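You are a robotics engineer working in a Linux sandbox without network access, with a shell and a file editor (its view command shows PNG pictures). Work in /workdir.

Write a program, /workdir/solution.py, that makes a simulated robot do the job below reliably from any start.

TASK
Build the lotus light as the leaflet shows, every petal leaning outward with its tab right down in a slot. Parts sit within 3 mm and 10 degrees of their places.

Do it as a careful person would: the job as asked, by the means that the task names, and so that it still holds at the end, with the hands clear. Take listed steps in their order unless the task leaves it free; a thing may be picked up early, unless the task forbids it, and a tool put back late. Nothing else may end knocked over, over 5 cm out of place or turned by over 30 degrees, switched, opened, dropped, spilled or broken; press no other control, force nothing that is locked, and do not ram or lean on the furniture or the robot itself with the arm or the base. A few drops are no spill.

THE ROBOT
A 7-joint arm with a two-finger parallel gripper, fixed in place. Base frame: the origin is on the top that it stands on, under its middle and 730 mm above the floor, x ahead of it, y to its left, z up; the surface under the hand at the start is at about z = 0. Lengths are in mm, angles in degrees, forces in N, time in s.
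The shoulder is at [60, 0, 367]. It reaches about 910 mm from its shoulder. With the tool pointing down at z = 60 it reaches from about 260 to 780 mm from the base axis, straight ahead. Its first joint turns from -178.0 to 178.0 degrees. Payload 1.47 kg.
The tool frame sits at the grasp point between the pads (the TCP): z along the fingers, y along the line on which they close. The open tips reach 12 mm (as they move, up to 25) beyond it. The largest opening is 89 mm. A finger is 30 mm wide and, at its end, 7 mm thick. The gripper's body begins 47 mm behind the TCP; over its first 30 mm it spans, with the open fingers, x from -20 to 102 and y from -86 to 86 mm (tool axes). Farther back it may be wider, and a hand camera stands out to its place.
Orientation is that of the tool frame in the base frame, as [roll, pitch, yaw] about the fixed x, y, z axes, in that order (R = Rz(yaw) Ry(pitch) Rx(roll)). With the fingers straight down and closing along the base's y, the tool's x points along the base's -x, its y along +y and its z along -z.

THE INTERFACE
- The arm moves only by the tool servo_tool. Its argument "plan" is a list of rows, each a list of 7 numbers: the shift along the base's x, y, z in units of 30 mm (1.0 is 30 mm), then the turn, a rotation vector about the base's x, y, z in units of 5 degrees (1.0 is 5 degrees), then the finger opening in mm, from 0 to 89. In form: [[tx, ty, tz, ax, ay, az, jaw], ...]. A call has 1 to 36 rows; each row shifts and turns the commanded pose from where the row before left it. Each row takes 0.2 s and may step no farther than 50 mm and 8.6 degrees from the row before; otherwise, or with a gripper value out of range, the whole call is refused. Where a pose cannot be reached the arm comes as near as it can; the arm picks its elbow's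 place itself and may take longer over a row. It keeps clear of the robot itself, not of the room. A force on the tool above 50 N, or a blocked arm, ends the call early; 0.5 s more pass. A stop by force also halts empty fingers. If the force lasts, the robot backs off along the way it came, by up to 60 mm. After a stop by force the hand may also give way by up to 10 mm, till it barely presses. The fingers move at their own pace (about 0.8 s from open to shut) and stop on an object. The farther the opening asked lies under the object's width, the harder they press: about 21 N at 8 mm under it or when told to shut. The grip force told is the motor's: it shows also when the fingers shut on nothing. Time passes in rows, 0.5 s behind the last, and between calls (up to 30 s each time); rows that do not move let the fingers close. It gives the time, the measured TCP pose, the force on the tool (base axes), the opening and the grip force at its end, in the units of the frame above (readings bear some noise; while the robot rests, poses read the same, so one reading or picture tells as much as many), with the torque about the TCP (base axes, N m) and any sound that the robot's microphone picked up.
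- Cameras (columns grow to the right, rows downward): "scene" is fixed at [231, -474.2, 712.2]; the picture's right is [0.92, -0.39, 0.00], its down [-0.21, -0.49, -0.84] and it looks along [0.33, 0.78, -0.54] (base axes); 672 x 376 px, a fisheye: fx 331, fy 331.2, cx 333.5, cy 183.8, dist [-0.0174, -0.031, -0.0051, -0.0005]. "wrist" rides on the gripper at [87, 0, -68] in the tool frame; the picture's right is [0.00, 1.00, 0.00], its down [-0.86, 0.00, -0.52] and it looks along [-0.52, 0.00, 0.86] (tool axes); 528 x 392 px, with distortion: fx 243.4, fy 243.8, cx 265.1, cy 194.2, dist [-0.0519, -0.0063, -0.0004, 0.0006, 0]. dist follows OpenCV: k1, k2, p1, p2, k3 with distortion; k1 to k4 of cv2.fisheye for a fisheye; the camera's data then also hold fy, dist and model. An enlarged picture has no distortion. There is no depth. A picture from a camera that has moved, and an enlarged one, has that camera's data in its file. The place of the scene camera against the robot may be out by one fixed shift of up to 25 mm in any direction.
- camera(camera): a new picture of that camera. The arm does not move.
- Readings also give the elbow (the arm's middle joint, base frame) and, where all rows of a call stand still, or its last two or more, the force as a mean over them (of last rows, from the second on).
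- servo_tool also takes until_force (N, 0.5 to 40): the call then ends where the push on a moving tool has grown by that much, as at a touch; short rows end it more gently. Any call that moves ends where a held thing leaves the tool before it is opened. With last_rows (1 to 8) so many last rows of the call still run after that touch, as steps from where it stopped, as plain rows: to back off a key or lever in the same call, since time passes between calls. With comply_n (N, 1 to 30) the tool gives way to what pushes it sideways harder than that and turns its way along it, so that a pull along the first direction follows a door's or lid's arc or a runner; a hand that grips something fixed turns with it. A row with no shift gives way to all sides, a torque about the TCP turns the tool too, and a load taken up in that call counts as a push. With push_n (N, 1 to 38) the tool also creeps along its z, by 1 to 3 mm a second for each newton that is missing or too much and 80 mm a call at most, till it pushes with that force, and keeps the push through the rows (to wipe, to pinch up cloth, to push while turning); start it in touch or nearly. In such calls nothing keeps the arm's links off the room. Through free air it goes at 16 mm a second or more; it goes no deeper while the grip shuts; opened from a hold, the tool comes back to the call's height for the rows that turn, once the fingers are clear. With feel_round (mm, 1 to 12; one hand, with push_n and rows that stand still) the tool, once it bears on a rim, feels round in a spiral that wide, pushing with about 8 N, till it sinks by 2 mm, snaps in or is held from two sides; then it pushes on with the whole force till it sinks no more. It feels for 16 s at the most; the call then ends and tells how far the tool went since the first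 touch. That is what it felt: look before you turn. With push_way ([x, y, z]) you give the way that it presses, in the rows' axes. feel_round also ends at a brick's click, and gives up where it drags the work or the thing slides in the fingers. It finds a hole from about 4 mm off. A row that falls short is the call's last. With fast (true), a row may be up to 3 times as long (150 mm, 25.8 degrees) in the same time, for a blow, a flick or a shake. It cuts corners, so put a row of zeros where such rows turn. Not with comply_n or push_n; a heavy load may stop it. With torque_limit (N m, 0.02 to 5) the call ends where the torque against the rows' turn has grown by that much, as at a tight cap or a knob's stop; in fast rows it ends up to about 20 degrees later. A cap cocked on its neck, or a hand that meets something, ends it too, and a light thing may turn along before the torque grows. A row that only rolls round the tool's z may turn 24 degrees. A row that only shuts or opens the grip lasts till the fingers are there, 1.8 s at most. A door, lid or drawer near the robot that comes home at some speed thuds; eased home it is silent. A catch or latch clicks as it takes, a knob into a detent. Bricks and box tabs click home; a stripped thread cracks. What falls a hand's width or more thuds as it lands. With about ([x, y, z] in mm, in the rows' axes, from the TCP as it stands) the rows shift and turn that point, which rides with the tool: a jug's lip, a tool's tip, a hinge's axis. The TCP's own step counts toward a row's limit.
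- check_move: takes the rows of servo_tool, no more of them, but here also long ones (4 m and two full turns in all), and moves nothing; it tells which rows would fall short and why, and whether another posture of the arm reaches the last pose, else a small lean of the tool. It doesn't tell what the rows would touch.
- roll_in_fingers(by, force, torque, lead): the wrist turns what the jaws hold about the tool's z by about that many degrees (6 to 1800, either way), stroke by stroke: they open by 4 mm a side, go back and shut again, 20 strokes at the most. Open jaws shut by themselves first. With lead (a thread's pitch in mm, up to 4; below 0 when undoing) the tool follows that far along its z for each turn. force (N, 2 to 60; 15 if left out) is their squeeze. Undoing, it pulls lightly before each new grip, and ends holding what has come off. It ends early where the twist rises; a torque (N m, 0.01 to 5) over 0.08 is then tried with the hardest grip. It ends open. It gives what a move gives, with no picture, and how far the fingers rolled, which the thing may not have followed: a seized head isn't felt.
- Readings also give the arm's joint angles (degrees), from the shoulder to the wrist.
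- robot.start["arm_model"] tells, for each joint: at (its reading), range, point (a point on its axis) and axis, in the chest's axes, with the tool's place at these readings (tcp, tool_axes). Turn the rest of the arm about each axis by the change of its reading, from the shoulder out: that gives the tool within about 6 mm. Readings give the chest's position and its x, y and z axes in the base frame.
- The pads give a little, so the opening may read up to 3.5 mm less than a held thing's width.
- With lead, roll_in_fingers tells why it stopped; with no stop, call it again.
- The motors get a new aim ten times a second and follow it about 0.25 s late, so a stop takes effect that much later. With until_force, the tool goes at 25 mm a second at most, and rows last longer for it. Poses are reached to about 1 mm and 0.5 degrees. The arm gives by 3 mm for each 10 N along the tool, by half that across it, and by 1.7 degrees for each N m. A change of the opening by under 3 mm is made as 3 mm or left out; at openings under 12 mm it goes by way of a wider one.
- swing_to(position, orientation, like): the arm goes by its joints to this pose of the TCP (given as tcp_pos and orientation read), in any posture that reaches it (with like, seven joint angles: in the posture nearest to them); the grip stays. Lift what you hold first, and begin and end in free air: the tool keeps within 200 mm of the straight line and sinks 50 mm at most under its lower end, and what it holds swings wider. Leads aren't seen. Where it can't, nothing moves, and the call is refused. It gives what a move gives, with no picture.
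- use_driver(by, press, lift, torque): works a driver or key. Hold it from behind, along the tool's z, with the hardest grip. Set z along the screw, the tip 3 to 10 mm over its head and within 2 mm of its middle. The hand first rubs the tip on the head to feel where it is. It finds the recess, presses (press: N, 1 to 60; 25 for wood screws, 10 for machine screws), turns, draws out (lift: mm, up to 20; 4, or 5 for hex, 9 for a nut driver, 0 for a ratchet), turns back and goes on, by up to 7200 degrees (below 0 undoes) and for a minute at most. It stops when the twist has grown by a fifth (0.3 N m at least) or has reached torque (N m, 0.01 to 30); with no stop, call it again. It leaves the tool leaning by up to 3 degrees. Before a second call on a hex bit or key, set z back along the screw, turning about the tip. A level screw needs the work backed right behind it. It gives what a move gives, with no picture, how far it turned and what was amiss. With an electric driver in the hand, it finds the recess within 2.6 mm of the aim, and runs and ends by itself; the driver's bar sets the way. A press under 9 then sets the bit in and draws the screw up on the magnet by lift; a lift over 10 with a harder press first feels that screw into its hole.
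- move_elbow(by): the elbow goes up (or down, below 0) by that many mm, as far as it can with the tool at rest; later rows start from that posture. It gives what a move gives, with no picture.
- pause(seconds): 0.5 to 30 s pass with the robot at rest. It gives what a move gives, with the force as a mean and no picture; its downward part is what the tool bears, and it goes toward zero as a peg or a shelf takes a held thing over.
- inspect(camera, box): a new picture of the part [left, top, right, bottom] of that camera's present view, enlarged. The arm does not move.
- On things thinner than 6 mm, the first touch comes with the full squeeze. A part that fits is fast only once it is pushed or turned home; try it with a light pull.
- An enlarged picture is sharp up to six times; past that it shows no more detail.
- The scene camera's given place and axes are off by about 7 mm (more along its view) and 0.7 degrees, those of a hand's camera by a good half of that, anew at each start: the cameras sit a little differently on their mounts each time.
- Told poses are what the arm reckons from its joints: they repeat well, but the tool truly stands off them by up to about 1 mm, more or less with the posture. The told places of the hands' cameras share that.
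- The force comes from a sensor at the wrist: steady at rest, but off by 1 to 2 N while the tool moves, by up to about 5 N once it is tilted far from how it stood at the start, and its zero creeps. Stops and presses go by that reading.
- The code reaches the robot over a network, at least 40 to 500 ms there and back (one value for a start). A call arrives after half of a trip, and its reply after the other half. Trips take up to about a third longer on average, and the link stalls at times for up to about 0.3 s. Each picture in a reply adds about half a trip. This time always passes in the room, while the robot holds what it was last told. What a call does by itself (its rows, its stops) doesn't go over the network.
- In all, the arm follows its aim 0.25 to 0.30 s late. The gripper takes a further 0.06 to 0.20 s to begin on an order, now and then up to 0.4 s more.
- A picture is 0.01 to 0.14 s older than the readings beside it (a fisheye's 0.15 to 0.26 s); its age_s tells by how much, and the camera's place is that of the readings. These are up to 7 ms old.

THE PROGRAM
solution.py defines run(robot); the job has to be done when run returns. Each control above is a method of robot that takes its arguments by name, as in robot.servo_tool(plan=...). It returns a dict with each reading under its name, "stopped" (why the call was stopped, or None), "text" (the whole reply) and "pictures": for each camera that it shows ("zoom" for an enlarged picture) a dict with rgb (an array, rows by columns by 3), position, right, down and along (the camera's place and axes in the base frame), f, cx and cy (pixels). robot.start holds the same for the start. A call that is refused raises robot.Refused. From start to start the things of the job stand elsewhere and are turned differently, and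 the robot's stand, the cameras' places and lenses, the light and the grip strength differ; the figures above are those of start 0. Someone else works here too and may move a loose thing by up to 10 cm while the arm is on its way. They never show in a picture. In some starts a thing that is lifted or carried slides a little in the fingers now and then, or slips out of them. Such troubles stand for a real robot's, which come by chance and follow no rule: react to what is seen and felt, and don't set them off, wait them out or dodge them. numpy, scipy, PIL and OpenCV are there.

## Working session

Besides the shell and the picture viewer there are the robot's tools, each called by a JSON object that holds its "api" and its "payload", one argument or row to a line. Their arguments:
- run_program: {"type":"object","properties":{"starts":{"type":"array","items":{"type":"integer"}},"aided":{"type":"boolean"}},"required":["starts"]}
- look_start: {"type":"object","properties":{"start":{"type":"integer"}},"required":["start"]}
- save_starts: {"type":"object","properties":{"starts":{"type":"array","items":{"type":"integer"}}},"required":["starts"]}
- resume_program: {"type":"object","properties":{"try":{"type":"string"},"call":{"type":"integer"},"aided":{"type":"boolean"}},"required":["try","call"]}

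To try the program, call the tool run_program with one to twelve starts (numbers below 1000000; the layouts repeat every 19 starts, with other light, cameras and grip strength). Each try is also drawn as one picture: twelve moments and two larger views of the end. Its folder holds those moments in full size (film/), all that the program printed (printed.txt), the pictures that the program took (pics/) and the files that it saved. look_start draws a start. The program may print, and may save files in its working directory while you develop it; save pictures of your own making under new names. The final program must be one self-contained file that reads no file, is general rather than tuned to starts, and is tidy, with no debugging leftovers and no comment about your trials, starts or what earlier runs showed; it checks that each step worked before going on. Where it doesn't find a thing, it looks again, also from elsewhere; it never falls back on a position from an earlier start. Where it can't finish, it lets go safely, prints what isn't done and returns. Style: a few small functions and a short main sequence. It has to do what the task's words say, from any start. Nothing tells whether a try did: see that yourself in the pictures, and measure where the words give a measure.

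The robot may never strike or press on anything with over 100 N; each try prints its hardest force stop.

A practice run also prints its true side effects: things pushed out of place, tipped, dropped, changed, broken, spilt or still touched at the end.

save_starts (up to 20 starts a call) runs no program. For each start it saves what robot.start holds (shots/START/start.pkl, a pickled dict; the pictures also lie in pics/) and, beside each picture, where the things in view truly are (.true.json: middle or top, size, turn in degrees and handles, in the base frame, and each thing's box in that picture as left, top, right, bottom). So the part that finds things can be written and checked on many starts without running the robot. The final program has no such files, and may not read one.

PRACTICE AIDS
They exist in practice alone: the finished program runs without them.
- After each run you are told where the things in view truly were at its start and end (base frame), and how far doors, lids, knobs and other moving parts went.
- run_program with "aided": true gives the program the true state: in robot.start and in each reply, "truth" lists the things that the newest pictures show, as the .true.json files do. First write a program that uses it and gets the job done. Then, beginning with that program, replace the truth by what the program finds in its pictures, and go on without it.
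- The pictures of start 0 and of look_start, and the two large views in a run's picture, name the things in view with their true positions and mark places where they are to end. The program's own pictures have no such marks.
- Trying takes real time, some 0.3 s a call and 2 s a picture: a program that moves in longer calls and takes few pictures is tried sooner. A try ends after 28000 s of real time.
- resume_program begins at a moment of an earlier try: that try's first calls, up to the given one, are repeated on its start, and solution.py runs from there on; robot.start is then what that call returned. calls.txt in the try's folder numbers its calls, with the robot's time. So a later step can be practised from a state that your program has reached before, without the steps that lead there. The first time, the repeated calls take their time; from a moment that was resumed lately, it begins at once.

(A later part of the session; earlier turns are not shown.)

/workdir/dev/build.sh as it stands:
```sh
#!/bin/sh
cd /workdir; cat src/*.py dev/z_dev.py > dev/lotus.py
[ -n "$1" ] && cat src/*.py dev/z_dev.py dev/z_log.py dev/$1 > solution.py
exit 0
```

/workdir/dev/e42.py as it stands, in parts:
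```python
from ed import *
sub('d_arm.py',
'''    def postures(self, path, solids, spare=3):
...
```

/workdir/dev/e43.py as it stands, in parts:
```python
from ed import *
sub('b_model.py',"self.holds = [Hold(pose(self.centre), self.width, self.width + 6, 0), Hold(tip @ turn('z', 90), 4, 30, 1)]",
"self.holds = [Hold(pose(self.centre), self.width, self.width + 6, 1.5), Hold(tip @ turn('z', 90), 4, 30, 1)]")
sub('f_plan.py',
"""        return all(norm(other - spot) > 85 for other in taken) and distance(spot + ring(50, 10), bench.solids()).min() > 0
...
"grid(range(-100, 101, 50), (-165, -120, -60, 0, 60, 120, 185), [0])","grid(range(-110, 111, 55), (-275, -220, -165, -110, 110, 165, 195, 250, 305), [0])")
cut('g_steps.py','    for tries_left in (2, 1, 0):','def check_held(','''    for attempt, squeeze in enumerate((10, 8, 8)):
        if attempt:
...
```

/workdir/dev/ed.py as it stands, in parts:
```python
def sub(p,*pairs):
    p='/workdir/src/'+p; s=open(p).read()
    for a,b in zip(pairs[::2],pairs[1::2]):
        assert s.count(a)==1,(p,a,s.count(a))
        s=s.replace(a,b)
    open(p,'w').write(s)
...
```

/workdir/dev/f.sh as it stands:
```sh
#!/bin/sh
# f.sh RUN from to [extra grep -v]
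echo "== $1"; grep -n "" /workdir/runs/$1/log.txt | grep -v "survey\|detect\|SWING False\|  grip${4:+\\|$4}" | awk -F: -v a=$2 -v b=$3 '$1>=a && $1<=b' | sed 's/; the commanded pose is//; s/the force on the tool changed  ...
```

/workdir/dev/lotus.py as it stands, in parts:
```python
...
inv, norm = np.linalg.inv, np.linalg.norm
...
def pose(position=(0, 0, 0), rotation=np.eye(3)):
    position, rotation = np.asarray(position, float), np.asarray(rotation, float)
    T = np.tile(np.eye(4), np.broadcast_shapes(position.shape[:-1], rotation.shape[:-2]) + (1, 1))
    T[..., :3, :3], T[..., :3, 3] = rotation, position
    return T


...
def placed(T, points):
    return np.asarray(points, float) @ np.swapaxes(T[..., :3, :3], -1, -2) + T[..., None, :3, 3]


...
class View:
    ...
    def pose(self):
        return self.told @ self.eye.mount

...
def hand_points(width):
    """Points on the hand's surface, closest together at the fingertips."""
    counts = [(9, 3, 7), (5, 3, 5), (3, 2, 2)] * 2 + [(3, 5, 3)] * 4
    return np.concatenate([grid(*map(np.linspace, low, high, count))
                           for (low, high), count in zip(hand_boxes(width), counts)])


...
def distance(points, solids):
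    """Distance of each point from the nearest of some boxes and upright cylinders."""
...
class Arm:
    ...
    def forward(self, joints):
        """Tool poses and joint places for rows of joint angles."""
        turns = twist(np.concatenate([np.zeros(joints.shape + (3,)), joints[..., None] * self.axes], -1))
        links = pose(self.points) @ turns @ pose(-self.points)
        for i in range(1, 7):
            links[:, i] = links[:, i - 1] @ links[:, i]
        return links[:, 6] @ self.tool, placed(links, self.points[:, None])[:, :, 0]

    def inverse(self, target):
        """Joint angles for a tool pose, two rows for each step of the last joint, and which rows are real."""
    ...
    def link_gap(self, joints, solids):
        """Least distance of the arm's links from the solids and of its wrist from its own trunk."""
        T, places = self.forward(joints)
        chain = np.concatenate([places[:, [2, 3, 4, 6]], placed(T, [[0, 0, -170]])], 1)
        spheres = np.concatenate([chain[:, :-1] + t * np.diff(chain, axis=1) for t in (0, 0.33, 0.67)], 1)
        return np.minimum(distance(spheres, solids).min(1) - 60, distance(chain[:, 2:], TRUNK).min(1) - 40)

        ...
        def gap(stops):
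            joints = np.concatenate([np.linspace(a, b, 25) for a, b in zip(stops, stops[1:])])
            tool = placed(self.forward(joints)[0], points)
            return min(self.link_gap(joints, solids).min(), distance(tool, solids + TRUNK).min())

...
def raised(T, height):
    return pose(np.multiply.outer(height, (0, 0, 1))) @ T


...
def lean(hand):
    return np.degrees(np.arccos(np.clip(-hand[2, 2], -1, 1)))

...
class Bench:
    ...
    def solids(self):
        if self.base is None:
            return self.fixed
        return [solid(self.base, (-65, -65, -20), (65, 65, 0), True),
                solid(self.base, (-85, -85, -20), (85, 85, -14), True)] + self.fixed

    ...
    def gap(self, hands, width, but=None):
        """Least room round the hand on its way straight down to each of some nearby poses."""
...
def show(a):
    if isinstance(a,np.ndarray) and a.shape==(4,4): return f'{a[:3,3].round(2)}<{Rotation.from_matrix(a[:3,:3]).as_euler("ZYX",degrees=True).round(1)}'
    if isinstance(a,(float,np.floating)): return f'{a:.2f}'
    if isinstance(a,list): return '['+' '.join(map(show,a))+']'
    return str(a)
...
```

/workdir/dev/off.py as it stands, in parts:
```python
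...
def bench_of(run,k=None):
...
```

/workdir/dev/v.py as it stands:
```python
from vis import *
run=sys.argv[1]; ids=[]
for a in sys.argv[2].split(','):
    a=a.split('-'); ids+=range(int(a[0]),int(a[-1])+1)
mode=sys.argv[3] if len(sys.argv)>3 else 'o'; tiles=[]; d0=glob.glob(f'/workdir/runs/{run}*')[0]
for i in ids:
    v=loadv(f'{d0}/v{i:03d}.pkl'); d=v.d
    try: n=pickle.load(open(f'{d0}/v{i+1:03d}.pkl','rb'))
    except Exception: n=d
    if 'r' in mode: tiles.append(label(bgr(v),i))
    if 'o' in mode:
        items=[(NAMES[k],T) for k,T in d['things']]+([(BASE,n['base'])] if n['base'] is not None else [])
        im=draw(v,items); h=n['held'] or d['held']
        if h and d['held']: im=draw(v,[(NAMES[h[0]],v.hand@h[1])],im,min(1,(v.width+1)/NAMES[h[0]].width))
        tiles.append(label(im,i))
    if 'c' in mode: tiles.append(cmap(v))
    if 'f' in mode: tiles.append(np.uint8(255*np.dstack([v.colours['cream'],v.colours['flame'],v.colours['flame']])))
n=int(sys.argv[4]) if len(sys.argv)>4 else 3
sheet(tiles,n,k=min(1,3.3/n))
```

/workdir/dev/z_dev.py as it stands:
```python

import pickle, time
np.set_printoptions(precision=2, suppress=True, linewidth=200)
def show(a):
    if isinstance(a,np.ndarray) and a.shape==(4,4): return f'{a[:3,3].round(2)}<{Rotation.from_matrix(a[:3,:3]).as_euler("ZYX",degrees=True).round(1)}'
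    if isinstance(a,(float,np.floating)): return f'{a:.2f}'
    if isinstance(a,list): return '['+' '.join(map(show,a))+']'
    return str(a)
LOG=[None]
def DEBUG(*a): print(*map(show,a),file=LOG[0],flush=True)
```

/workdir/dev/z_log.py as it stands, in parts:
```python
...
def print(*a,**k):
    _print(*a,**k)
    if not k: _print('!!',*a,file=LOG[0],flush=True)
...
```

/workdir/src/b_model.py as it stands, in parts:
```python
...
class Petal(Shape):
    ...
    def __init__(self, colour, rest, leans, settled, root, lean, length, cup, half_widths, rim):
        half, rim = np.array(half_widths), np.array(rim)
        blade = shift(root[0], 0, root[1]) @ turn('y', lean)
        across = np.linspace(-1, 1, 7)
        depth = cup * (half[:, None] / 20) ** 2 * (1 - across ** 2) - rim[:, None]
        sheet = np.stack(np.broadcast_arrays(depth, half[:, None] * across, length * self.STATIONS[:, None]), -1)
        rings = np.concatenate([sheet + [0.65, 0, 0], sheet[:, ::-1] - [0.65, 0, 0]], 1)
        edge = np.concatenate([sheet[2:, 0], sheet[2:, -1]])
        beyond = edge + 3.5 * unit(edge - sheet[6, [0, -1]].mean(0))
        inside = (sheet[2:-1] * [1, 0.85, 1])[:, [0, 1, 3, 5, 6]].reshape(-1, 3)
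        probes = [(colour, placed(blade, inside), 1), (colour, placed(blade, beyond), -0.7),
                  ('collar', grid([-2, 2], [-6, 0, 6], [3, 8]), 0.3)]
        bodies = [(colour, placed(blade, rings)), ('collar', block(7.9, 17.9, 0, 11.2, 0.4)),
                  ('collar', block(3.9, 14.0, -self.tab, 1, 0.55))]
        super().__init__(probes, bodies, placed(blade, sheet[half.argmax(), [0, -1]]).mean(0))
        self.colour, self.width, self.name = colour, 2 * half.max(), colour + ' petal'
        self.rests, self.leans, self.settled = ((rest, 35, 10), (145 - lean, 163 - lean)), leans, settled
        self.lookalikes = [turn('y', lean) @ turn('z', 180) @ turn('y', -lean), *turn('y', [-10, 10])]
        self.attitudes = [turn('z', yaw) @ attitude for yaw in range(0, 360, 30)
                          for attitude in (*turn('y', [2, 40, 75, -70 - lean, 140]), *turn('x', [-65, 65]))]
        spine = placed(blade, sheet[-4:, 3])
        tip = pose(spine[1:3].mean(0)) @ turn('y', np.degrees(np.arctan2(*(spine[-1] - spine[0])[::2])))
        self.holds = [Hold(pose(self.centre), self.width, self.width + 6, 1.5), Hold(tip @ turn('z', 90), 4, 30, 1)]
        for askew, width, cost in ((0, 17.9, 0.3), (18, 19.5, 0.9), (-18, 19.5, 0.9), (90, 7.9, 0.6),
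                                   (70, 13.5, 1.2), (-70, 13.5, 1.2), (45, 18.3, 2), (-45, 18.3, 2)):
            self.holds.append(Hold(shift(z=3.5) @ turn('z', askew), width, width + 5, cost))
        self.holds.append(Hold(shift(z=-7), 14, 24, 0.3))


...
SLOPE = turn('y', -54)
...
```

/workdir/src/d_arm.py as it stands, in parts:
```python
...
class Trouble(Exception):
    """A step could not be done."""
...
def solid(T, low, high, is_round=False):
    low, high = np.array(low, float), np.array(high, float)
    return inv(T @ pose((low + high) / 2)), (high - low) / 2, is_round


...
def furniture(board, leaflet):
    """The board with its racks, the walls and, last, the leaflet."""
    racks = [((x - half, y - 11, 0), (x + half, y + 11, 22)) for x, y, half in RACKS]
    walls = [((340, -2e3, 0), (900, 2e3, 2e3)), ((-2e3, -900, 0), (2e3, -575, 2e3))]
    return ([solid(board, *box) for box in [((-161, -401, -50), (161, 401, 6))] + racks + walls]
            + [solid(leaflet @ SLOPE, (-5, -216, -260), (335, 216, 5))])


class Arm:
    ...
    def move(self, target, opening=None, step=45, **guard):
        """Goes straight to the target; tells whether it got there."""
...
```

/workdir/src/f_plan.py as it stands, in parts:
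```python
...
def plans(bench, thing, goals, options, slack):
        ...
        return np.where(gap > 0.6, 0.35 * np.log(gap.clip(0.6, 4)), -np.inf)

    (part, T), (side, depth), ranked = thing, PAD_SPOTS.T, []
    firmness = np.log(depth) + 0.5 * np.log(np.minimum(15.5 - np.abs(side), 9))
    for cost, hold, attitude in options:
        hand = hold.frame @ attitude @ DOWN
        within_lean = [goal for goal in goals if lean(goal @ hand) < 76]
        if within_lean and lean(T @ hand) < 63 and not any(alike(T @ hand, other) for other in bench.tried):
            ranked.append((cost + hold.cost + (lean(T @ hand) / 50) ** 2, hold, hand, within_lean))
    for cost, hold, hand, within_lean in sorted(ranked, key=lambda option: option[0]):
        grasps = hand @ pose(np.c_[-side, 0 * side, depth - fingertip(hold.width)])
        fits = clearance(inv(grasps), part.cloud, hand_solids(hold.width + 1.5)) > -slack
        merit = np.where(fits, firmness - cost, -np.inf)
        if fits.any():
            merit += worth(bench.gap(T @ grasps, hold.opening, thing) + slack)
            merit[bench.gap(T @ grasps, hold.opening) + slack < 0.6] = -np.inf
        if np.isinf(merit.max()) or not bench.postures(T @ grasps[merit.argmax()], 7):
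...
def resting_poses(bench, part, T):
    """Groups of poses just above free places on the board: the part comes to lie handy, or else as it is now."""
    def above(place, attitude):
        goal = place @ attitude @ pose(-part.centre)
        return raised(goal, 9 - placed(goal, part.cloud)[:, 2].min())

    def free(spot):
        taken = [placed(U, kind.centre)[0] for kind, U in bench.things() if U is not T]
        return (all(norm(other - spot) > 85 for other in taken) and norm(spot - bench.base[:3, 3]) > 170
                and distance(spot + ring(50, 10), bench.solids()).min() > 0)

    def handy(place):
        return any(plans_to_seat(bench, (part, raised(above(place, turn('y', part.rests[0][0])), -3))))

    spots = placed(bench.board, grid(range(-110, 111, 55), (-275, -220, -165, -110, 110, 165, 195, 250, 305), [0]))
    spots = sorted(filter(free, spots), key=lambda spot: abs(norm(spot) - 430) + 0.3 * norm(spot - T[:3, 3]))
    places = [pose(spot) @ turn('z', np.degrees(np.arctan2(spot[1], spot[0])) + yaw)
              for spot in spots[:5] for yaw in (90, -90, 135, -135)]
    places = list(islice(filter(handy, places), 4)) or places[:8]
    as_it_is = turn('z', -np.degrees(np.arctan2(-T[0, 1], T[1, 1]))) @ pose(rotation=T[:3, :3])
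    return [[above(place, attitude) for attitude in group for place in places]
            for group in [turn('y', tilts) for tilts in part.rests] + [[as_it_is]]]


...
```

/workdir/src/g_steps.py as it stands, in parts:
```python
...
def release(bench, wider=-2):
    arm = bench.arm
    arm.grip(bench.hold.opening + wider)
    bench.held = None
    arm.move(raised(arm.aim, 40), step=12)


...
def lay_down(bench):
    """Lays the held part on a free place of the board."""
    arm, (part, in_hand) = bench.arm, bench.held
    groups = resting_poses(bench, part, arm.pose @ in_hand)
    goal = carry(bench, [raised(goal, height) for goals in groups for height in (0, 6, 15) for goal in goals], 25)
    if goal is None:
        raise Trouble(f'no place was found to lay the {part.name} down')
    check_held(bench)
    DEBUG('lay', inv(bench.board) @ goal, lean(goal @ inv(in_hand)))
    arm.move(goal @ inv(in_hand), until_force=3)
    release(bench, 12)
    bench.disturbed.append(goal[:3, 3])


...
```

```bash
cd /workdir; sed -n 22,62p src/e_job.py; cat dev/z_drop.py; cat dev/off.py; cat dev/ed.py; cat dev/t42.py
```

```text
        return ([thing for thing in self.loose if thing is not but]
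                + [(part, self.base @ seat @ part.settled) for part, seat in self.seated])

    def free_seats(self, part, T):
        """Poses of the empty seats that no other part lies over; those far from the robot first."""
        def is_free(goal):
            taken = any(norm((goal - self.base @ seat)[:3, 3]) < 5 for _, seat in self.seated)
            return not taken and strays.query(placed(raised(goal, np.array([0, 15, 30])), part.cloud))[0].min() > 3

        strays = KDTree(surfaces(thing for thing in self.loose if thing[1] is not T))
        goals = sorted(self.base @ np.array(SEATS[part]), key=lambda goal: norm(rotation_vector(inv(T) @ goal)))
        return sorted(filter(is_free, goals), key=lambda goal: -round(norm(goal[:2, 3])))

    def gap(self, hands, width, but=None):
        """Least room round the hand on its way straight down to each of some nearby poses."""
        points, boxes = hand_points(width), hand_solids(width)
        near = surfaces(thing for thing in self.things(but) if norm((thing[1] - hands[0])[:2, 3]) < 230)
        gap = np.full(len(hands), np.inf)
        for height in (0, 10, 22, 36, 60):
            if gap.max() > -2:
                above = raised(hands, height)
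                gap = np.min([gap, clearance(above, points, self.solids() + TRUNK), clearance(inv(above), near, boxes)], 0)
        return gap

    def postures(self, hand, *terms):
        """Postures above this pose from which the hand can go straight down to it."""
        top = hovering(hand)
        return self.arm.postures([hand, pose((hand + top)[:3, 3] / 2, hand[:3, :3]), top], self.solids(), *terms)

    def travel(self, joints):
        """Rises clear of the parts, then swings to a posture."""
        if self.arm.pose[2, 3] < HOVER - 5:
            self.arm.move(hovering(self.arm.aim))
        load = placed(self.held[1], self.held[0].cloud[::20]) if self.held else np.zeros((0, 3))
        self.arm.travel(joints, self.solids() + [solid(shift(), (-2e3, -2e3, 0), (2e3, 2e3, 95))], load)

    def lifted(self, hand, toward):
        """This pose, raised till the hand and its load clear what stands on the way toward a point."""
        way, (part, in_hand) = np.linspace(hand[:2, 3], toward[:2], 12), self.held
        tops = [placed(T, kind.cloud)[:, 2].max() for kind, T in self.things() if norm(way - T[:2, 3], axis=1).min() < 90]
        lowest = placed(hand, np.r_[placed(in_hand, part.cloud), hand_points(self.arm.width)])[:, 2].min()

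# dev harness: lets go of parts on the way, as a slip would
_rng=np.random.default_rng(None); _left={}
def _drop(b):
    a=b.arm; o=a.opening; DEBUG('DROP',b.held[0].name,inv(b.board)@a.pose)
    a.robot.servo_tool(plan=[[0,0,0,0,0,0,min(89,a.width+14)]]); a.robot.pause(seconds=1.5)
    a.reading=a.robot.servo_tool(plan=[[0,0,0,0,0,0,o]]*3); a.reading=a.robot.pause(seconds=1); a.slip=a.pose[:3,3]; _left[b.held[0].name]-=1
_carry=carry
def carry(b,goals,wider=0):
    n=b.held[0].name; _left.setdefault(n,DROPS[n])
    if goals and not wider and _left[n]>0 and _rng.random()<PDROP[n]:
        hand=goals[0]@inv(b.held[1]); f=_rng.uniform(0.1,1.0)
        if b.held[0] is LIGHT:
            T=b.lifted(b.arm.aim,hand[:3,3]); b.arm.move(T); b.arm.move(shift(*(f*(hand-T)[:2,3]))@T,step=25); _drop(b)
        else:
            P=b.postures(hand,3,[b.arm.joints],0.4)
            if P:
                b.arm.move(hovering(b.arm.aim)); q=b.arm.joints+f*(P[0]-b.arm.joints)
                with suppress(Trouble): b.travel(q); _drop(b)
    return _carry(b,goals,wider)
DROPS={'tea light':2,'pink petal':3,'white petal':3}; PDROP={'tea light':1,'pink petal':.5,'white petal':.5}
from vis import *
def bench_of(run,k=None):
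    d0=glob.glob(f'/workdir/runs/{run}*')[0]; st=pickle.load(open(d0+'/state.pkl','rb'))
    class R: start=st['start']
    b=Bench(R); b.base=st['base']; b.board=st['board']; b.leaflet=st['leaflet']; b.fixed=[TABLE]+MOUNT+furniture(b.board,b.leaflet); b.dir=d0
    if k:
        v=loadv(f'{d0}/v{k:03d}.pkl'); d=v.d; b.base=d['base']; b.view=v; b.eye.mount=d['mount']; b.eye.grey=d['grey']
        for n,T in d['things']:
            s=[s for s in SEATS[NAMES[n]] if np.abs(b.base@s@NAMES[n].settled-T).max()<1e-6 or np.abs(b.base@s-T).max()<1e-6]
            if s: b.seated.append((NAMES[n],s[0]))
            else: b.loose.append((NAMES[n],T))
        if d['held']: b.held=(NAMES[d['held'][0]],d['held'][1])
        b.arm.reading=dict(b.arm.reading,tcp_pos=v.hand[:3,3],orientation=Rotation.from_matrix(v.hand[:3,:3]).as_euler('xyz',degrees=True),width=v.width)
    return b
def sub(p,*pairs):
    p='/workdir/src/'+p; s=open(p).read()
    for a,b in zip(pairs[::2],pairs[1::2]):
        assert s.count(a)==1,(p,a,s.count(a))
        s=s.replace(a,b)
    open(p,'w').write(s)
def cut(p,a,b,new):
    p='/workdir/src/'+p; s=open(p).read(); i=s.index(a); j=s.index(b,i) if b else len(s); open(p,'w').write(s[:i]+new+s[j:])
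from off import *
import lotus; lotus.DEBUG=lambda *a:None
part=NAMES[sys.argv[1]]; tilts=eval(sys.argv[2]); L=47.5 if part is PINK else 21
part.rests=(part.rests[0],tuple(t-L for t in tilts))
for run,k in (('037_start17',148),('037_start5',150),('037_start4',150)):
    b=bench_of(run,k); b.held=None; b.loose=[t for t in b.loose if t[1][2,2]>.97]
    for xy in ((0,-160),(0,170)):
        out=[]; t0=time.process_time()
        for yaw in range(0,360,45):
            spot=placed(b.board,(*xy,0))[0]; T=pose(spot)@turn('z',np.degrees(np.arctan2(spot[1],spot[0]))+yaw)@turn('y',-138 if part is PINK else -118)@pose(-part.centre); T=raised(T,6-placed(T,part.cloud)[:,2].min())
            thing=(part,T); b.loose.append(thing)
            P=list(islice(list(islice(plans_in_order(b,thing,0),3))[2],1)); b.loose.pop()
            out.append(f"{yaw}:{round(lean(T@P[0][0].grasp)) if P else '--'}")
        print(run,xy,round(norm(spot)),*out,round(time.process_time()-t0))
```

```bash
cd /workdir; sh dev/f.sh 037_start17 925 960; ls runs/037_start17/ | head -30; grep -n "blocked" runs/037_start17/*.txt | cut -c1-400 | head
```

```text
== 037_start17
925:photo 226 2200.50 [ 346.8 -138.3 328.8]<[ 89.7 15.1 179.8]
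926:photo 227 2202.70 [ 265. -179.8 328.1]<[ 145. 14.9 -179.8]
931:PICK pink petal [ 22.37 -139.04 18.9 ]<[-130.5 -38.4 179.7] hold 2 [ 6. 0. 20.5]<[ -0. -10. 180.] lean 28.38 497.85
932: reach 1 True [-43. 2. 17. 142. -37. 51. -48.]
933:photo 228 2224.10 [ 348. -236.9 189.7]<[ 49.2 28.3 -179.6]
934: seen [-1.29 -0.42 0.93]<[-0.5 -0.1 0.2] 0.75
935:photo 229 2225.60 [ 347.9 -237.3 80.7]<[ 49.8 28.4 -179.6]
936: seen [-0.8 -1.27 1.53]<[-0.5 -0.2 0.2] 0.72
937: closed 12.00 13.30 [1.00 -1.00 1.00]
939:place pink petal [ 6.69 0.01 17.41]<[179.9 9.8 -0.1] False False
940: reach 1 True [-20. 50. -3. 86. -28. 113. 157.]
942:lay [ 13.69 -163.57 89.78]<[ 6. 64.5 -180. ] 74.35
943: move 2252.40 short by [ 8.57 -4.33 51.86] stopped in row 3: the arm was blocked (hand on something outside); the
944:photo 230 2263.80 [ 419.1 -206.8 329. ]<[ 34.7 15.2 179.8]
945:photo 231 2265.80 [ 338. -163.5 328.1]<[ 89.7 15.1 180. ]
946:photo 232 2274.80 [ 323.5 -252.3 343.7]<[144.7 0. 180. ]
952:PICK pink petal [ 75.79 -167.76 16.56]<[-178.1 51.2 -0.8] hold 0 [-12. 0. 12.5]<[0. 5. 0.] lean 46.19 504.97
953: reach 1 True [ 32. -31. -84. 155. 70. 9. -128.]
954:photo 233 2289.80 [ 364.3 -267.8 190.2]<[ 1.6 -46.3 -179. ]
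955: seen [-0.29 -0.21 -0.19]<[0.3 1.5 0. ] 0.85
956:photo 234 2291.50 [ 364. -267.3 75.5]<[ 2.3 -47.7 -179.5]
957: seen [-0.03 0.12 -0.47]<[0.4 1.8 0.1] 0.88
958: move 2298.00 short by [0.59 0.21 2.13] 
959: closed 48.00 4.00 [-2.00 2.20 5.90]
calls.txt
film
film.png
log.txt
pics
printed.txt
solution.py
state.pkl
v001.pkl
v002.pkl
v003.pkl
v004.pkl
v005.pkl
v006.pkl
v007.pkl
v008.pkl
v009.pkl
v010.pkl
v011.pkl
v012.pkl
v013.pkl
v014.pkl
v015.pkl
v016.pkl
v017.pkl
v018.pkl
v019.pkl
v020.pkl
v021.pkl
v022.pkl
runs/037_start17/log.txt:943:  move 2252.40 short by [ 8.57 -4.33 51.86] stopped in row 3: the arm was blocked (hand on something outside); the []
```

```bash
cd /workdir/dev; sh build.sh; cat > t43.py <<'E'
from off import *
import lotus
b=bench_of('037_start17',229)
def P(p,e): return pose(p,Rotation.from_euler('ZYX',e,degrees=True).as_matrix())
ih=P([6.69,0.01,17.41],[179.9,9.8,-0.1])
for l in open(b.dir+'/log.txt').readlines()[936:943]: print(l.strip()[:200])
goal=b.board@P([13.69,-163.57,89.78],[6,64.5,-180])
print('leaflet',show(inv(b.board)@b.leaflet))
v=b.view
E
python t43.py; grep -n "" ../runs/037_start17/calls.txt | awk '$0 ~ / 225[0-9]\./ || $0 ~ / 224[0-9]\./' | cut -c1-250; head -5 ../runs/037_start17/calls.txt
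```

```text
closed 12.00 13.30 [1.00 -1.00 1.00]
grip 7.90 12.00 14.10
place pink petal [ 6.69  0.01 17.41]<[179.9   9.8  -0.1] False False
reach 1 True [-20.  50.  -3.  86. -28. 113. 157.]
grip 7.90 12.00 12.30
lay [  13.69 -163.57   89.78]<[   6.    64.5 -180. ] 74.35
move 2252.40 short by [ 8.57 -4.33 51.86] stopped in row 3: the arm was blocked (hand on something outside); the []
leaflet [176.91 -37.98  -0.  ]<[0.8 0.  0. ]
1318:1318 2241.4 s servo_tool
1319:1319 2243.3 s swing_to
1320:1320 2245.1 s swing_to
1321:1321 2247.0 s swing_to
1322:1322 2248.8 s swing_to
1323:1323 2249.0 s check_move
1324:1324 2252.4 s servo_tool
1325:1325 2253.7 s servo_tool
1326:1326 2255.2 s servo_tool
1327:1327 2256.1 s servo_tool
1328:1328 2258.1 s swing_to
1329:1329 2259.9 s swing_to
1 1.4 s servo_tool
2 3.4 s swing_to
3 5.4 s swing_to
4 5.6 s inspect
5 7.8 s swing_to
```

```bash
cd /workdir/dev; cat >> t43.py <<'E'
hand=goal@inv(ih); print(show(inv(b.board)@hand), lean(hand))
for h in (0,25,52,80):
    H=raised(hand,h); Q,real=b.arm.inverse(H); q=Q[real][np.abs(Q[real]-[-20,50,-3,86,-28,113,157]).sum(1).argmin()]
    T,places=b.arm.forward(q[None]); print(h,q.round(),b.arm.link_gap(q[None],b.solids()),b.gap(H[None],12), (placed(inv(b.board),places[0])[3:]).round().tolist(), placed(inv(T[0]),places[0])[3:].round().tolist())
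    print([round(distance(placed(H,hand_points(12)),[s]).min()) for s in b.solids()])
print(show(b.base),show(b.board))
E
python t43.py | tail -11; python - <<'E'
import json,glob
E
ls /workdir/runs/037_start17/film | head -20
```

```text
leaflet [176.91 -37.98  -0.  ]<[0.8 0.  0. ]
[  32.16 -161.68   88.05]<[-174.3  -74.3 -179.8] 74.30003845507801
0 [-22.  63.  -1.  80. -28. 107. 162.] [4.53] [12.] [[1.0, -10.0, 452.0], [247.0, -116.0, 224.0], [247.0, -116.0, 224.0], [176.0, -147.0, 129.0]] [[354.0, 154.0, -83.0], [72.0, 24.0, -247.0], [72.0, 24.0, -247.0], [0.0, -0.0, -150.0]]
[80, 63, 51, 187, 559, 45, 333, 44, 443, 105, 128, 359, 23]
25 [-18.  60.  -6.  82. -26. 107. 159.] [19.23] [12.] [[0.0, 5.0, 469.0], [247.0, -112.0, 248.0], [247.0, -112.0, 248.0], [176.0, -147.0, 154.0]] [[347.0, 169.0, -82.0], [71.0, 27.0, -247.0], [71.0, 27.0, -247.0], [0.0, -0.0, -150.0]]
[83, 79, 76, 187, 559, 70, 333, 69, 443, 106, 128, 359, 38]
52 [-19.  56.  -4.  84. -27. 109. 159.] [33.37] [12.] [[-8.0, 4.0, 487.0], [247.0, -112.0, 275.0], [247.0, -112.0, 275.0], [176.0, -147.0, 181.0]] [[341.0, 169.0, -72.0], [71.0, 27.0, -247.0], [71.0, 27.0, -247.0], [0.0, -0.0, -150.0]]
[92, 106, 103, 187, 559, 97, 333, 81, 443, 106, 128, 359, 54]
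80 [-21.  52.  -2.  85. -29. 111. 159.] [33.37] [12.] [[-17.0, 2.0, 505.0], [247.0, -112.0, 303.0], [247.0, -112.0, 303.0], [176.0, -147.0, 209.0]] [[333.0, 168.0, -60.0], [71.0, 27.0, -247.0], [71.0, 27.0, -247.0], [0.0, -0.0, -150.0]]
[120, 120, 131, 187, 559, 125, 333, 109, 443, 125, 128, 359, 70]
[288.83 -99.11  26.09]<[71.9 -0.1 -0.1] [323.86 -97.51   0.  ]<[ 0.3 -0.  -0. ]
00_0s.png
01_49s.png
02_125s.png
03_208s.png
04_325s.png
05_617s.png
06_762s.png
07_1062s.png
08_1323s.png
09_1649s.png
10_2282s.png
11_2465s.png
```

```bash
cd /workdir/dev; cat > e1.py <<'E'
from ed import *
sub('b_model.py','(145 - lean, 163 - lean)','(152 - lean, 174 - lean)')
sub('f_plan.py','''            ranked.append((cost + hold.cost + (lean(T @ hand) / 50) ** 2, hold, hand, within_lean))''',
'''            tilting = (lean(T @ hand) / 50) ** 2 + (max(0, min(lean(goal @ hand) for goal in goals) - 35) / 40) ** 2
            ranked.append((cost + hold.cost + tilting, hold, hand, within_lean))''',
'''    spots = sorted(filter(free, spots), key=lambda spot: abs(norm(spot) - 430) + 0.3 * norm(spot - T[:3, 3]))
''','''    spots = sorted(filter(free, spots), key=drawback)
''',
'''    def handy(place):
''','''    def drawback(spot):
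        tried = any(norm(U[:2, 3] - spot[:2]) < 45 for U in [T @ pose(part.centre), *bench.tried])
        return abs(norm(spot) - 430) + 0.3 * norm(spot - T[:3, 3]) + 100 * tried

    def handy(place):
''')
sub('d_arm.py','''            + [solid(leaflet @ SLOPE, (-5, -216, -260), (335, 216, 5))])''',
'''            + [solid(leaflet @ SLOPE, (start, -216, -260), (335, 216, margin)) for start, margin in ((130, 25), (-5, 5))])''')
sub('g_steps.py','''    arm.move(goal @ inv(in_hand), until_force=3)
    release(bench, 12)
''','''    bench.tried.append(goal)
    arm.move(goal @ inv(in_hand), until_force=3)
    if (arm.pose @ in_hand - goal)[2, 3] > 20:
        raise Trouble(f'the hand met something as it laid the {part.name} down')
    release(bench, 12)
''')
E
python e1.py; sh build.sh; sh f.sh 037_start13 870 1130 "photo\|reach\|sits\|  base"
```

```text
== 037_start13
870: foot [ 0.09 0.47 11.81]<[ 0.2 -0.2 0.1] [2.70 0.70 -0.30]
873: held [-0.07 0.03 0.03]<[-0.3 0.3 -0.1] 0.82 33.30 4.20
875: foot [-0.4 -0.52 1.82]<[ 0.1 0.1 -0.1] [2.80 0.90 -0.30]
878: held [ 0.39 -0.01 -0.18]<[-0. -0.5 -0. ] 0.80 33.30 4.30
880: foot [ 0.01 -0.51 -4.2 ]<[ 0. -0.4 -0.1] [2.70 1.10 -0.60]
881: move 1871.30 short by [ 0.5 -0.35 2.88] stopped in row 4: force
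884: held [-0.79 -0. 3.19]<[-0.9 -7.8 0.6] 0.68 31.10 19.70
886: foot [ 0.66 -0.33 -9.39]<[-0.8 -8. 0.6] [2.70 0.40 -0.30]
887:!! Looking again: the white petal has slid in the fingers.
889:!! Looking again: the white petal has left the fingers.
906:PICK white petal [-21.46 51.39 30.84]<[-101.1 87.4 -166.2] hold 10 [-12. 0. 21.97]<[ 0. 70. 0.] lean 22.53 400.85
909: seen [ 1.02 1.05 -0.34]<[ 0.2 0.2 -0. ] 0.80
911: seen [ 1.07 0.17 -0.43]<[0.4 0.2 0.1] 0.81
912: move 1944.80 short by [-0.39 -0.56 9.39] stopped in row 1: force
913:!! Looking again: the fingers met something on the way to the white petal.
930:PICK white petal [ -1.02 -22.73 38.64]<[-48.9 53.3 66.7] hold 1 [ 6. 0. 21.57]<[ 0. -50. -0.] lean 60.84 455.51
933: seen [-0.59 0.47 -0.08]<[0.9 0.9 1.4] 0.81
935: seen [-0.33 -0.38 0.13]<[1.2 1. 0.4] 0.81
936: closed 3.30 23.90 [1.60 1.80 3.70]
938:place white petal [-37.29 11.35 57.83]<[ -82.8 6.2 -129.8] False False
941:lay [107.79 87.19 21.27]<[84.5 35. -0. ] 62.69
949:PICK white petal [105.11 99.82 12.5 ]<[80.3 73.8 -0.4] hold 0 [-12. 0. 19.12]<[ 0. 15. 0.] lean 58.81 656.75
952: seen [-0.78 2.35 -0.59]<[0.4 0.5 0.5] 0.92
954: seen [-0.05 0.71 -0.62]<[0.6 0.6 0.6] 0.95
955: closed 34.00 3.90 [3.60 1.20 0.90]
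958: held [ 0.04 -0.18 -1.71]<[ 1. 0.5 -0.9] 0.82 34.00 3.90
959: leg [ 39. 22. -14. 127. -43. 77. 150.] [ 18. -32. -49. 161. -45. 59. -30.] z 190.00 229.00 lean 59 len 279.00 227.00
961:place white petal [ 3.88 -0.08 46.9 ]<[179.2 -15.5 179.4] True True
964: held [ 0.64 -0.22 -0.25]<[-0. -0.3 -0.2] 0.87 34.00 3.90
968: leg [ 16. -31. -47. 161. -43. 58. -31.] [-12. -21. 3. 137. -10. 75. -42.] z 191.00 328.00 lean 17 len 202.00 185.00
970: leg [-11. -21. 2. 137. -10. 75. -42.] [ 3. -53. -1. 159. -16. 76. -84.] z 328.00 338.00 lean 15 len 93.00 91.00
972: leg [ 4. -53. -2. 159. -17. 76. -83.] [ -21. -10. 0. 135. -19. 78. -120.] z 285.00 329.00 lean 29 len 144.00 140.00
973: leg [ -21. -10. 0. 135. -19. 78. -120.] [ 3. -53. -27. 151. -22. 80. -156.] z 285.00 345.00 lean 29 len 99.00 87.00
988:!! Looking again: the base was not where it had been.
991: held [-0.43 0.05 0.28]<[-0.2 0.4 0.2] 0.82 34.00 3.50
992: leg [ 4. -53. -28. 150. -22. 80. -155.] [-31. -10. 0. 135. 66. 17. -4.] z 344.00 407.00 lean 50 len 367.00 288.00
993: leg [-31. -10. 0. 135. 66. 17. -4.] [-57. 10. 39. 138. 153. -46. 147.] z 190.00 384.00 lean 50 len 405.00 346.00
997:place white petal [ 3.66 -0.25 46.93]<[179.5 -15.6 179.3] True True
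1000: held [ 0.32 -0.03 -0.16]<[ 0.3 -0.3 -0.2] 0.86 34.00 3.60
1005: held [ 0.11 0.06 -0.14]<[-0.3 -0.2 0.2] 0.82 34.00 4.00
1007: foot [-0.16 0.18 12.1 ]<[ 0. -0.1 0.3] [3.50 0.90 -0.30]
1010: held [-0.14 -0.04 0.15]<[0.1 0.1 0.1] 0.71 34.00 3.70
1012: foot [-0.31 0.08 3.28]<[0.2 0.1 0. ] [3.10 0.90 -0.60]
1015: held [-0.77 0.03 0.45]<[-0.1 1.3 -0.1] 0.73 34.00 4.20
1017: foot [-1.25 0.05 -3.15]<[ 0.3 1.4 -0. ] [3.20 0.90 -0.50]
1018: move 2159.70 short by [ 0.05 -0.6 1.66] stopped in row 5: force
1021: held [-0.72 0.01 0.43]<[0.2 1.4 0.2] 0.75 34.00 3.70
1023: foot [ -0.79 0.39 -13.41]<[0.4 1.5 0.3] [3.00 0.70 -0.70]
1024: home [-0.63 0.32 0.59]<[0.4 1.5 0.3] [3.00 0.70 -0.70] 34.00 3.70
1044:PICK white petal [-28.58 55.27 30.69]<[ -93.5 87.4 -155.1] hold 2 [-12. 0. 22.]<[ 0. 70. 0.] lean 22.40 850.64
1047: seen [ 1.17 0.79 -0.38]<[ 0.2 0.3 -0.1] 0.85
1049: seen [ 0.43 0.1 -0.33]<[0.5 0.3 0. ] 0.80
1050: move 2225.50 short by [-0.06 0.03 4.57] stopped in row 1: force
1051:!! Looking again: the fingers met something on the way to the white petal.
1068:PICK white petal [-28.69 55.33 30.75]<[ -94.7 87.3 -156.6] hold 10 [-8.5 0. 21.97]<[ 0. 70. 0.] lean 22.46 957.66
1071: seen [ 1.42 0.82 -0.73]<[0.1 0.3 0.1] 0.83
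1073: seen [ 1.24 -0.44 -1.04]<[0.4 0.3 0.2] 0.80
1074: move 2283.50 short by [-0.1 0.59 9.16] stopped in row 1: force
1075:!! Looking again: the fingers met something on the way to the white petal.
1092:!! Looking again: no way was found to take hold of a white petal.
1109:PICK white petal [-29.49 55.22 30.91]<[ -88.4 87.2 -150.2] hold 2 [-12. 0. 22.]<[ 0. 70. 0.] lean 22.49 1301.33
1112: seen [ 1.1 0.81 -0.64]<[0.4 0.3 0.2] 0.84
1114: seen [ 0.65 0.12 -1.09]<[0.9 0.3 0.4] 0.83
1115: move 2383.70 short by [0.35 0.04 4.53] stopped in row 1: force
1116:!! Looking again: the fingers met something on the way to the white petal.
```

```bash
cd /workdir/dev; sh f.sh 037_start4 1085 1200 "reach\|sits\|  base" | head -70; grep -n "detect" ../runs/037_start4/log.txt | awk -F: '$1>1090 && $1<1300' | cut -c1-220 | head -20
```

```text
== 037_start4
1085:photo 307 2349.10 [240. 147.3 85.3]<[ 78.5 15.2 -177.7]
1086: held [-0. -0.01 0.01]<[-0. -0.1 -0. ] 0.75 34.40 3.20
1088: foot [ 0.58 -0.36 2.31]<[-0.1 -0.2 -0.1] [-0.20 0.20 0.70]
1090:photo 308 2351.60 [239.9 147.2 78.9]<[ 78.5 15.2 -177.7]
1091: held [-0.48 0.04 0.22]<[-0.1 0.5 0. ] 0.73 34.40 2.70
1093: foot [ 0.12 -0.35 -3.91]<[-0.4 0.3 -0. ] [-0.30 0.20 0.30]
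1094: move 2353.90 short by [-0.19 0.1 6.74] stopped in row 4: force
1096:photo 309 2353.90 [240. 147.7 74. ]<[ 78.5 15.2 -177.8]
1097: held [-2.16 0.4 2.13]<[ 1.6 -0.9 1. ] 0.69 40.70 16.50
1099: foot [-1.95 0.71 -6.6 ]<[ 1.3 -0.6 1.1] [-0.20 0.30 0.30]
1100:!! Looking again: the white petal has slid in the fingers.
1102:photo 310 2358.80 [240.1 147.8 152.7]<[ 78.7 15.6 -177.6]
1103: held [ 1.28 -0.34 -0.7 ]<[-1.3 0.8 -0.6] 0.80 42.00 22.60
1104: leg [ 1. -31. 48. 162. 18. 56. -49.] [ 7. -30. 33. 164. 30. 59. 9.] z 188.00 190.00 lean 16 len 29.00 29.00
1106:place white petal [ 2.92 0.8 42.51]<[ 173.8 -15. -175.9] True True
1108:photo 311 2363.40 [217. 164.1 190.1]<[ 6.6 15.6 -177.3]
1109: held [ 0.13 0.13 -0.03]<[-0.1 -0. 0.1] 0.82 42.00 23.30
1110:photo 312 2363.40 [217. 164.1 190.1]<[ 6.6 15.6 -177.3]
1113:photo 313 2370.10 [217.3 164.4 93.8]<[ 6.3 15.3 -177.5]
1114: held [ 0.27 -0.09 -0.35]<[ 0.5 -0.5 -0.1] 0.81 42.00 22.60
1116: foot [ 0.23 0.34 11.94]<[ 0.6 -0.4 -0. ] [-0.10 0.10 0.50]
1118:photo 314 2372.20 [216.7 164.4 85.2]<[ 5.8 14.8 -177.6]
1119: held [ 0.12 0.05 -0.12]<[ 0.1 -0. 0.2] 0.77 42.00 22.40
1121: foot [0.5 0.32 3.18]<[0.4 0. 0.3] [-0.30 0.40 0.50]
1122: move 2374.40 short by [-1. 0.08 4.69] stopped in row 4: force
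1124:photo 315 2374.40 [216.2 164.5 82.7]<[ 5.8 14.8 -177.7]
1125: held [-0.08 -0.13 -0. ]<[ 0. 0.2 -0.1] 0.76 42.00 23.00
1127: foot [0.52 0.21 0.69]<[0.5 0.2 0.3] [-0.30 0.20 0.40]
1129:photo 316 2377.70 [217.9 164.8 84.5]<[ 5.4 15.1 -177.2]
1130: held [-0.03 0.07 0.01]<[-0.1 0.2 0.1] 0.81 42.00 22.40
1132: foot [-0.16 -0.34 2.64]<[-0. 0.1 -0.1] [-0.50 -0.10 0.80]
1134:photo 317 2380.20 [217.8 164.4 77.9]<[ 5.4 15.1 -177.2]
1135: held [-0.36 0.11 0.22]<[-0. 0.7 0.1] 0.74 42.00 23.30
1137: foot [-0.49 0.13 -3.76]<[-0. 0.8 0. ] [-0.50 0.10 0.70]
1138: move 2382.80 short by [0.11 0.14 2.56] stopped in row 4: force
1140:photo 318 2382.80 [218.2 164.7 68.6]<[ 5.5 15.8 -177. ]
1141: held [-0.87 0.01 0.43]<[-0.3 1.7 -0.2] 0.66 42.00 22.80
1143: foot [ -1.3 0.15 -12.48]<[-0. 1.9 -0.4] [-1.10 -0.30 1.50]
1144: move 2385.00 short by [ 0.23 -0.35 3.17] stopped in row 2: force
1146:photo 319 2385.00 [218.8 165. 68.5]<[ 5.5 16.8 -177.2]
1147: held [-0.65 -0.01 0.32]<[-0.2 1.2 -0.1] 0.67 42.00 22.80
1149: foot [ -1.87 0.02 -12.16]<[-0.2 2.1 -0.5] [-1.20 -0.20 1.50]
1150: home [-2.27 0.13 1.83]<[-0.2 2.1 -0.5] [-1.20 -0.20 1.50] 42.00 22.80
1151:photo 320 2388.70 [218.2 164.4 108.1]<[ 5.1 16.8 -177.2]
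1154:photo 321 2392.80 [257.7 268.6 328.5]<[ 80.2 15.1 179.9]
1155:photo 322 2395.10 [170.6 240.7 328.2]<[ 135.4 15. -179.9]
1156:photo 323 2398.60 [224.4 168.3 343.5]<[-169.8 0. -180. ]
1169:photo 324 2403.80 [474.8 91. 328.3]<[ 80.1 15. 179.9]
1170:photo 325 2406.60 [387.5 64.3 327.7]<[134.8 14.9 179.8]
1171:photo 326 2416.80 [359.7 -22.7 328. ]<[-169.9 15.1 179.8]
1173:photo 327 2429.00 [465.2 165.8 328.7]<[ 80.1 15.1 -179.9]
1174:photo 328 2431.70 [378.6 137.7 328.4]<[ 135.4 15. -179.9]
1175:photo 329 2434.60 [351.5 51.4 328.3]<[-169.6 14.9 179.9]
1177:photo 330 2438.20 [621.8 9.7 328.3]<[ 80.3 15.1 -179.8]
1178:photo 331 2441.00 [534.1 -17.8 328.7]<[134.9 15.2 180. ]
1179:photo 332 2451.40 [ 506.9 -104.7 328.8]<[-169.9 15.1 179.7]
1182:photo 333 2464.20 [311.7 8.6 328.4]<[ 80.1 15. -179.8]
1183:photo 334 2468.80 [ 341.3 -135.3 336.8]<[134.9 -14.9 180. ]
1184:photo 335 2479.80 [277.2 -90.9 343.7]<[-170.2 0. 179.9]
1187:photo 336 2493.20 [ 466.3 -147. 328.6]<[ 80. 15.3 179.9]
1188:photo 337 2496.20 [ 379.3 -174.6 328.8]<[134.9 15. 180. ]
1189:photo 338 2506.30 [ 351.7 -261.6 328.6]<[-170.1 15.2 179.8]
1194:photo 339 2516.00 [154.8 474.5 328.2]<[ 80.2 15. -179.9]
1195:photo 340 2518.40 [ 68.2 446.8 328.3]<[135. 14.9 179.7]
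1196:photo 341 2522.10 [ 40.1 359.9 328.7]<[-169.7 14.9 179.8]
1180:detect white petal [793.94 -59.05  69.  ] [797.62 -50.32 125.37]<[-39.6  41.7 134.6] [0.16 0.16 0.00 0.15 0.16 0.15 0.15 0.16 0.15] 0.22 -16.06
1185:detect white petal [ 134.14 -304.65    9.  ] [ 103.62 -295.48   12.54]<[-85.5  35.5 -90.9] [0.00 0.00 0.00 0.00 0.00 0.00 0.00 0.00 0.00] 0.25 10.95
1190:detect white petal [ 638.71 -222.62   69.  ] [ 643.56 -202.3   123.79]<[ -96.3   12.2 -178.5] [0.17 0.17 0.17 0.17 0.19 0.17 0.18 0.19 0.17] 0.24 -8.74
1191:detect white petal [ 652.71 -222.62   54.  ] [ 651.5  -207.15  117.06]<[ 26.   27.4 172. ] [0.00 0.17 0.00 0.18 0.16 0.15 0.16 0.16 0.15] 0.19 3.56
1192:detect white petal [ 645.71 -236.62   39.  ] [ 704.12 -245.73   22.11]<[-95.   20.3  88.8] [0.00 0.00 0.00 0.00 0.00 0.00 0.00 0.00 0.00] 0.25 38.18
1197:detect white petal [306.51 454.74  54.  ] [349.56 464.57  47.45]<[-71.   20.5 110.1] [0.23 0.31 0.29 0.23 0.29 0.31 0.23 0.29 0.31] 0.24 -14.27
1198:detect white petal [313.51 468.74  69.  ] [337.91 477.82  68.26]<[133.2  68.9 -96.2] [0.00 0.30 0.25 0.28 0.00 0.29 0.28 0.00 0.29] 0.24 -38.53
1199:detect white petal [320.51 454.74  39.  ] [352.87 461.94  43.96]<[-78.   20.  103.7] [0.00 0.28 0.31 0.23 0.29 0.29 0.23 0.29 0.29] 0.24 -14.01
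1200:detect white petal [327.51 468.74  54.  ] [342.04 477.19  50.97]<[ 155.5   -1.9 -106.7] [0.26 0.24 0.28 0.29 0.24 0.26 0.22 0.24 0.26] 0.20 -22.09
1201:detect white petal [292.51 454.74  69.  ] [347.39 470.09  58.29]<[-106.   -73.4  111.8] [0.00 0.00 0.00 0.00 0.00 0.00 0.00 0.00 0.00] 0.23 -51.04
1202:detect white petal [334.51 468.74  24.  ] [352.34 461.61  42.16]<[-77.8  18.5 103.1] [0.29 0.31 0.00 0.23 0.30 0.28 0.23 0.30 0.28] 0.23 -12.58
1203:detect white petal [299.51 440.74  39.  ] [324.15 458.28  57.97]<[-33.1  12.4 163.8] [0.28 0.26 0.29 0.26 0.29 0.00 0.26 0.29 0.00] 0.16 3.79
1204:detect white petal [285.51 440.74  54.  ] [345.17 469.22  60.08]<[-73.   19.1 109.3] [0.00 0.00 0.31 0.22 0.27 0.34 0.26 0.30 0.35] 0.22 -27.39
1205:detect white petal [334.51 482.74  69.  ] [352.48 481.4   46.77]<[-162.2   53.7  -15.1] [0.00 0.00 0.20 0.16 0.18 0.21 0.00 0.20 0.00] 0.22 -36.52
1206:detect white petal [348.51 482.74  39.  ] [356.88 460.62  36.3 ]<[-61.3  27.3 121. ] [0.33 0.23 0.21 0.23 0.00 0.36 0.30 0.36 0.36] 0.28 3.31
1207:detect white petal [348.51 496.74  54.  ] [405.12 513.36  59.47]<[-151.2   10.1  177.5] [0.17 0.17 0.36 0.38 0.00 0.00 0.00 0.00 0.00] 0.22 4.21
1208:detect white petal [362.51 503.74  39.  ] [395.04 512.9   60.42]<[ -3.8  22.2 175.9] [0.00 0.38 0.34 0.36 0.38 0.39 0.38 0.39 0.37] 0.14 3.87
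1221:detect white petal [-357.65  176.38    9.  ] [-386.37  178.91   -7.59]<[ 18.4 -74.4 159.5] [0.00 0.00 0.00 0.00 0.00 0.00 0.00 0.00 0.00] 0.26 14.97
1222:detect white petal [-336.65  190.38    9.  ] [-368.72  207.31   39.3 ]<[-132.    36.  -131.9] [0.00 0.00 0.00 0.00 0.00 0.00 0.00 0.00 0.00] 0.26 6.65
1223:detect white petal [-322.65  204.38   39.  ] [-348.75  189.02   53.5 ]<[152.9  31.9 179. ] [0.00 0.00 0.00 0.00 0.00 0.00 0.00 0.00 0.00] 0.24 9.58
```

```bash
cd /workdir; python dev/v.py 037_start4 321-323 ro 3; cp /tmp/m1.png /tmp/a.png; python dev/v.py 037_start13 $(grep -n "^photo" runs/037_start13/log.txt | awk -F'[: ]' '$1>889 && $1<912 {print $3}' | sed -n '1p;$p' | paste -sd-) ro 3
```

```text
(no output)
```

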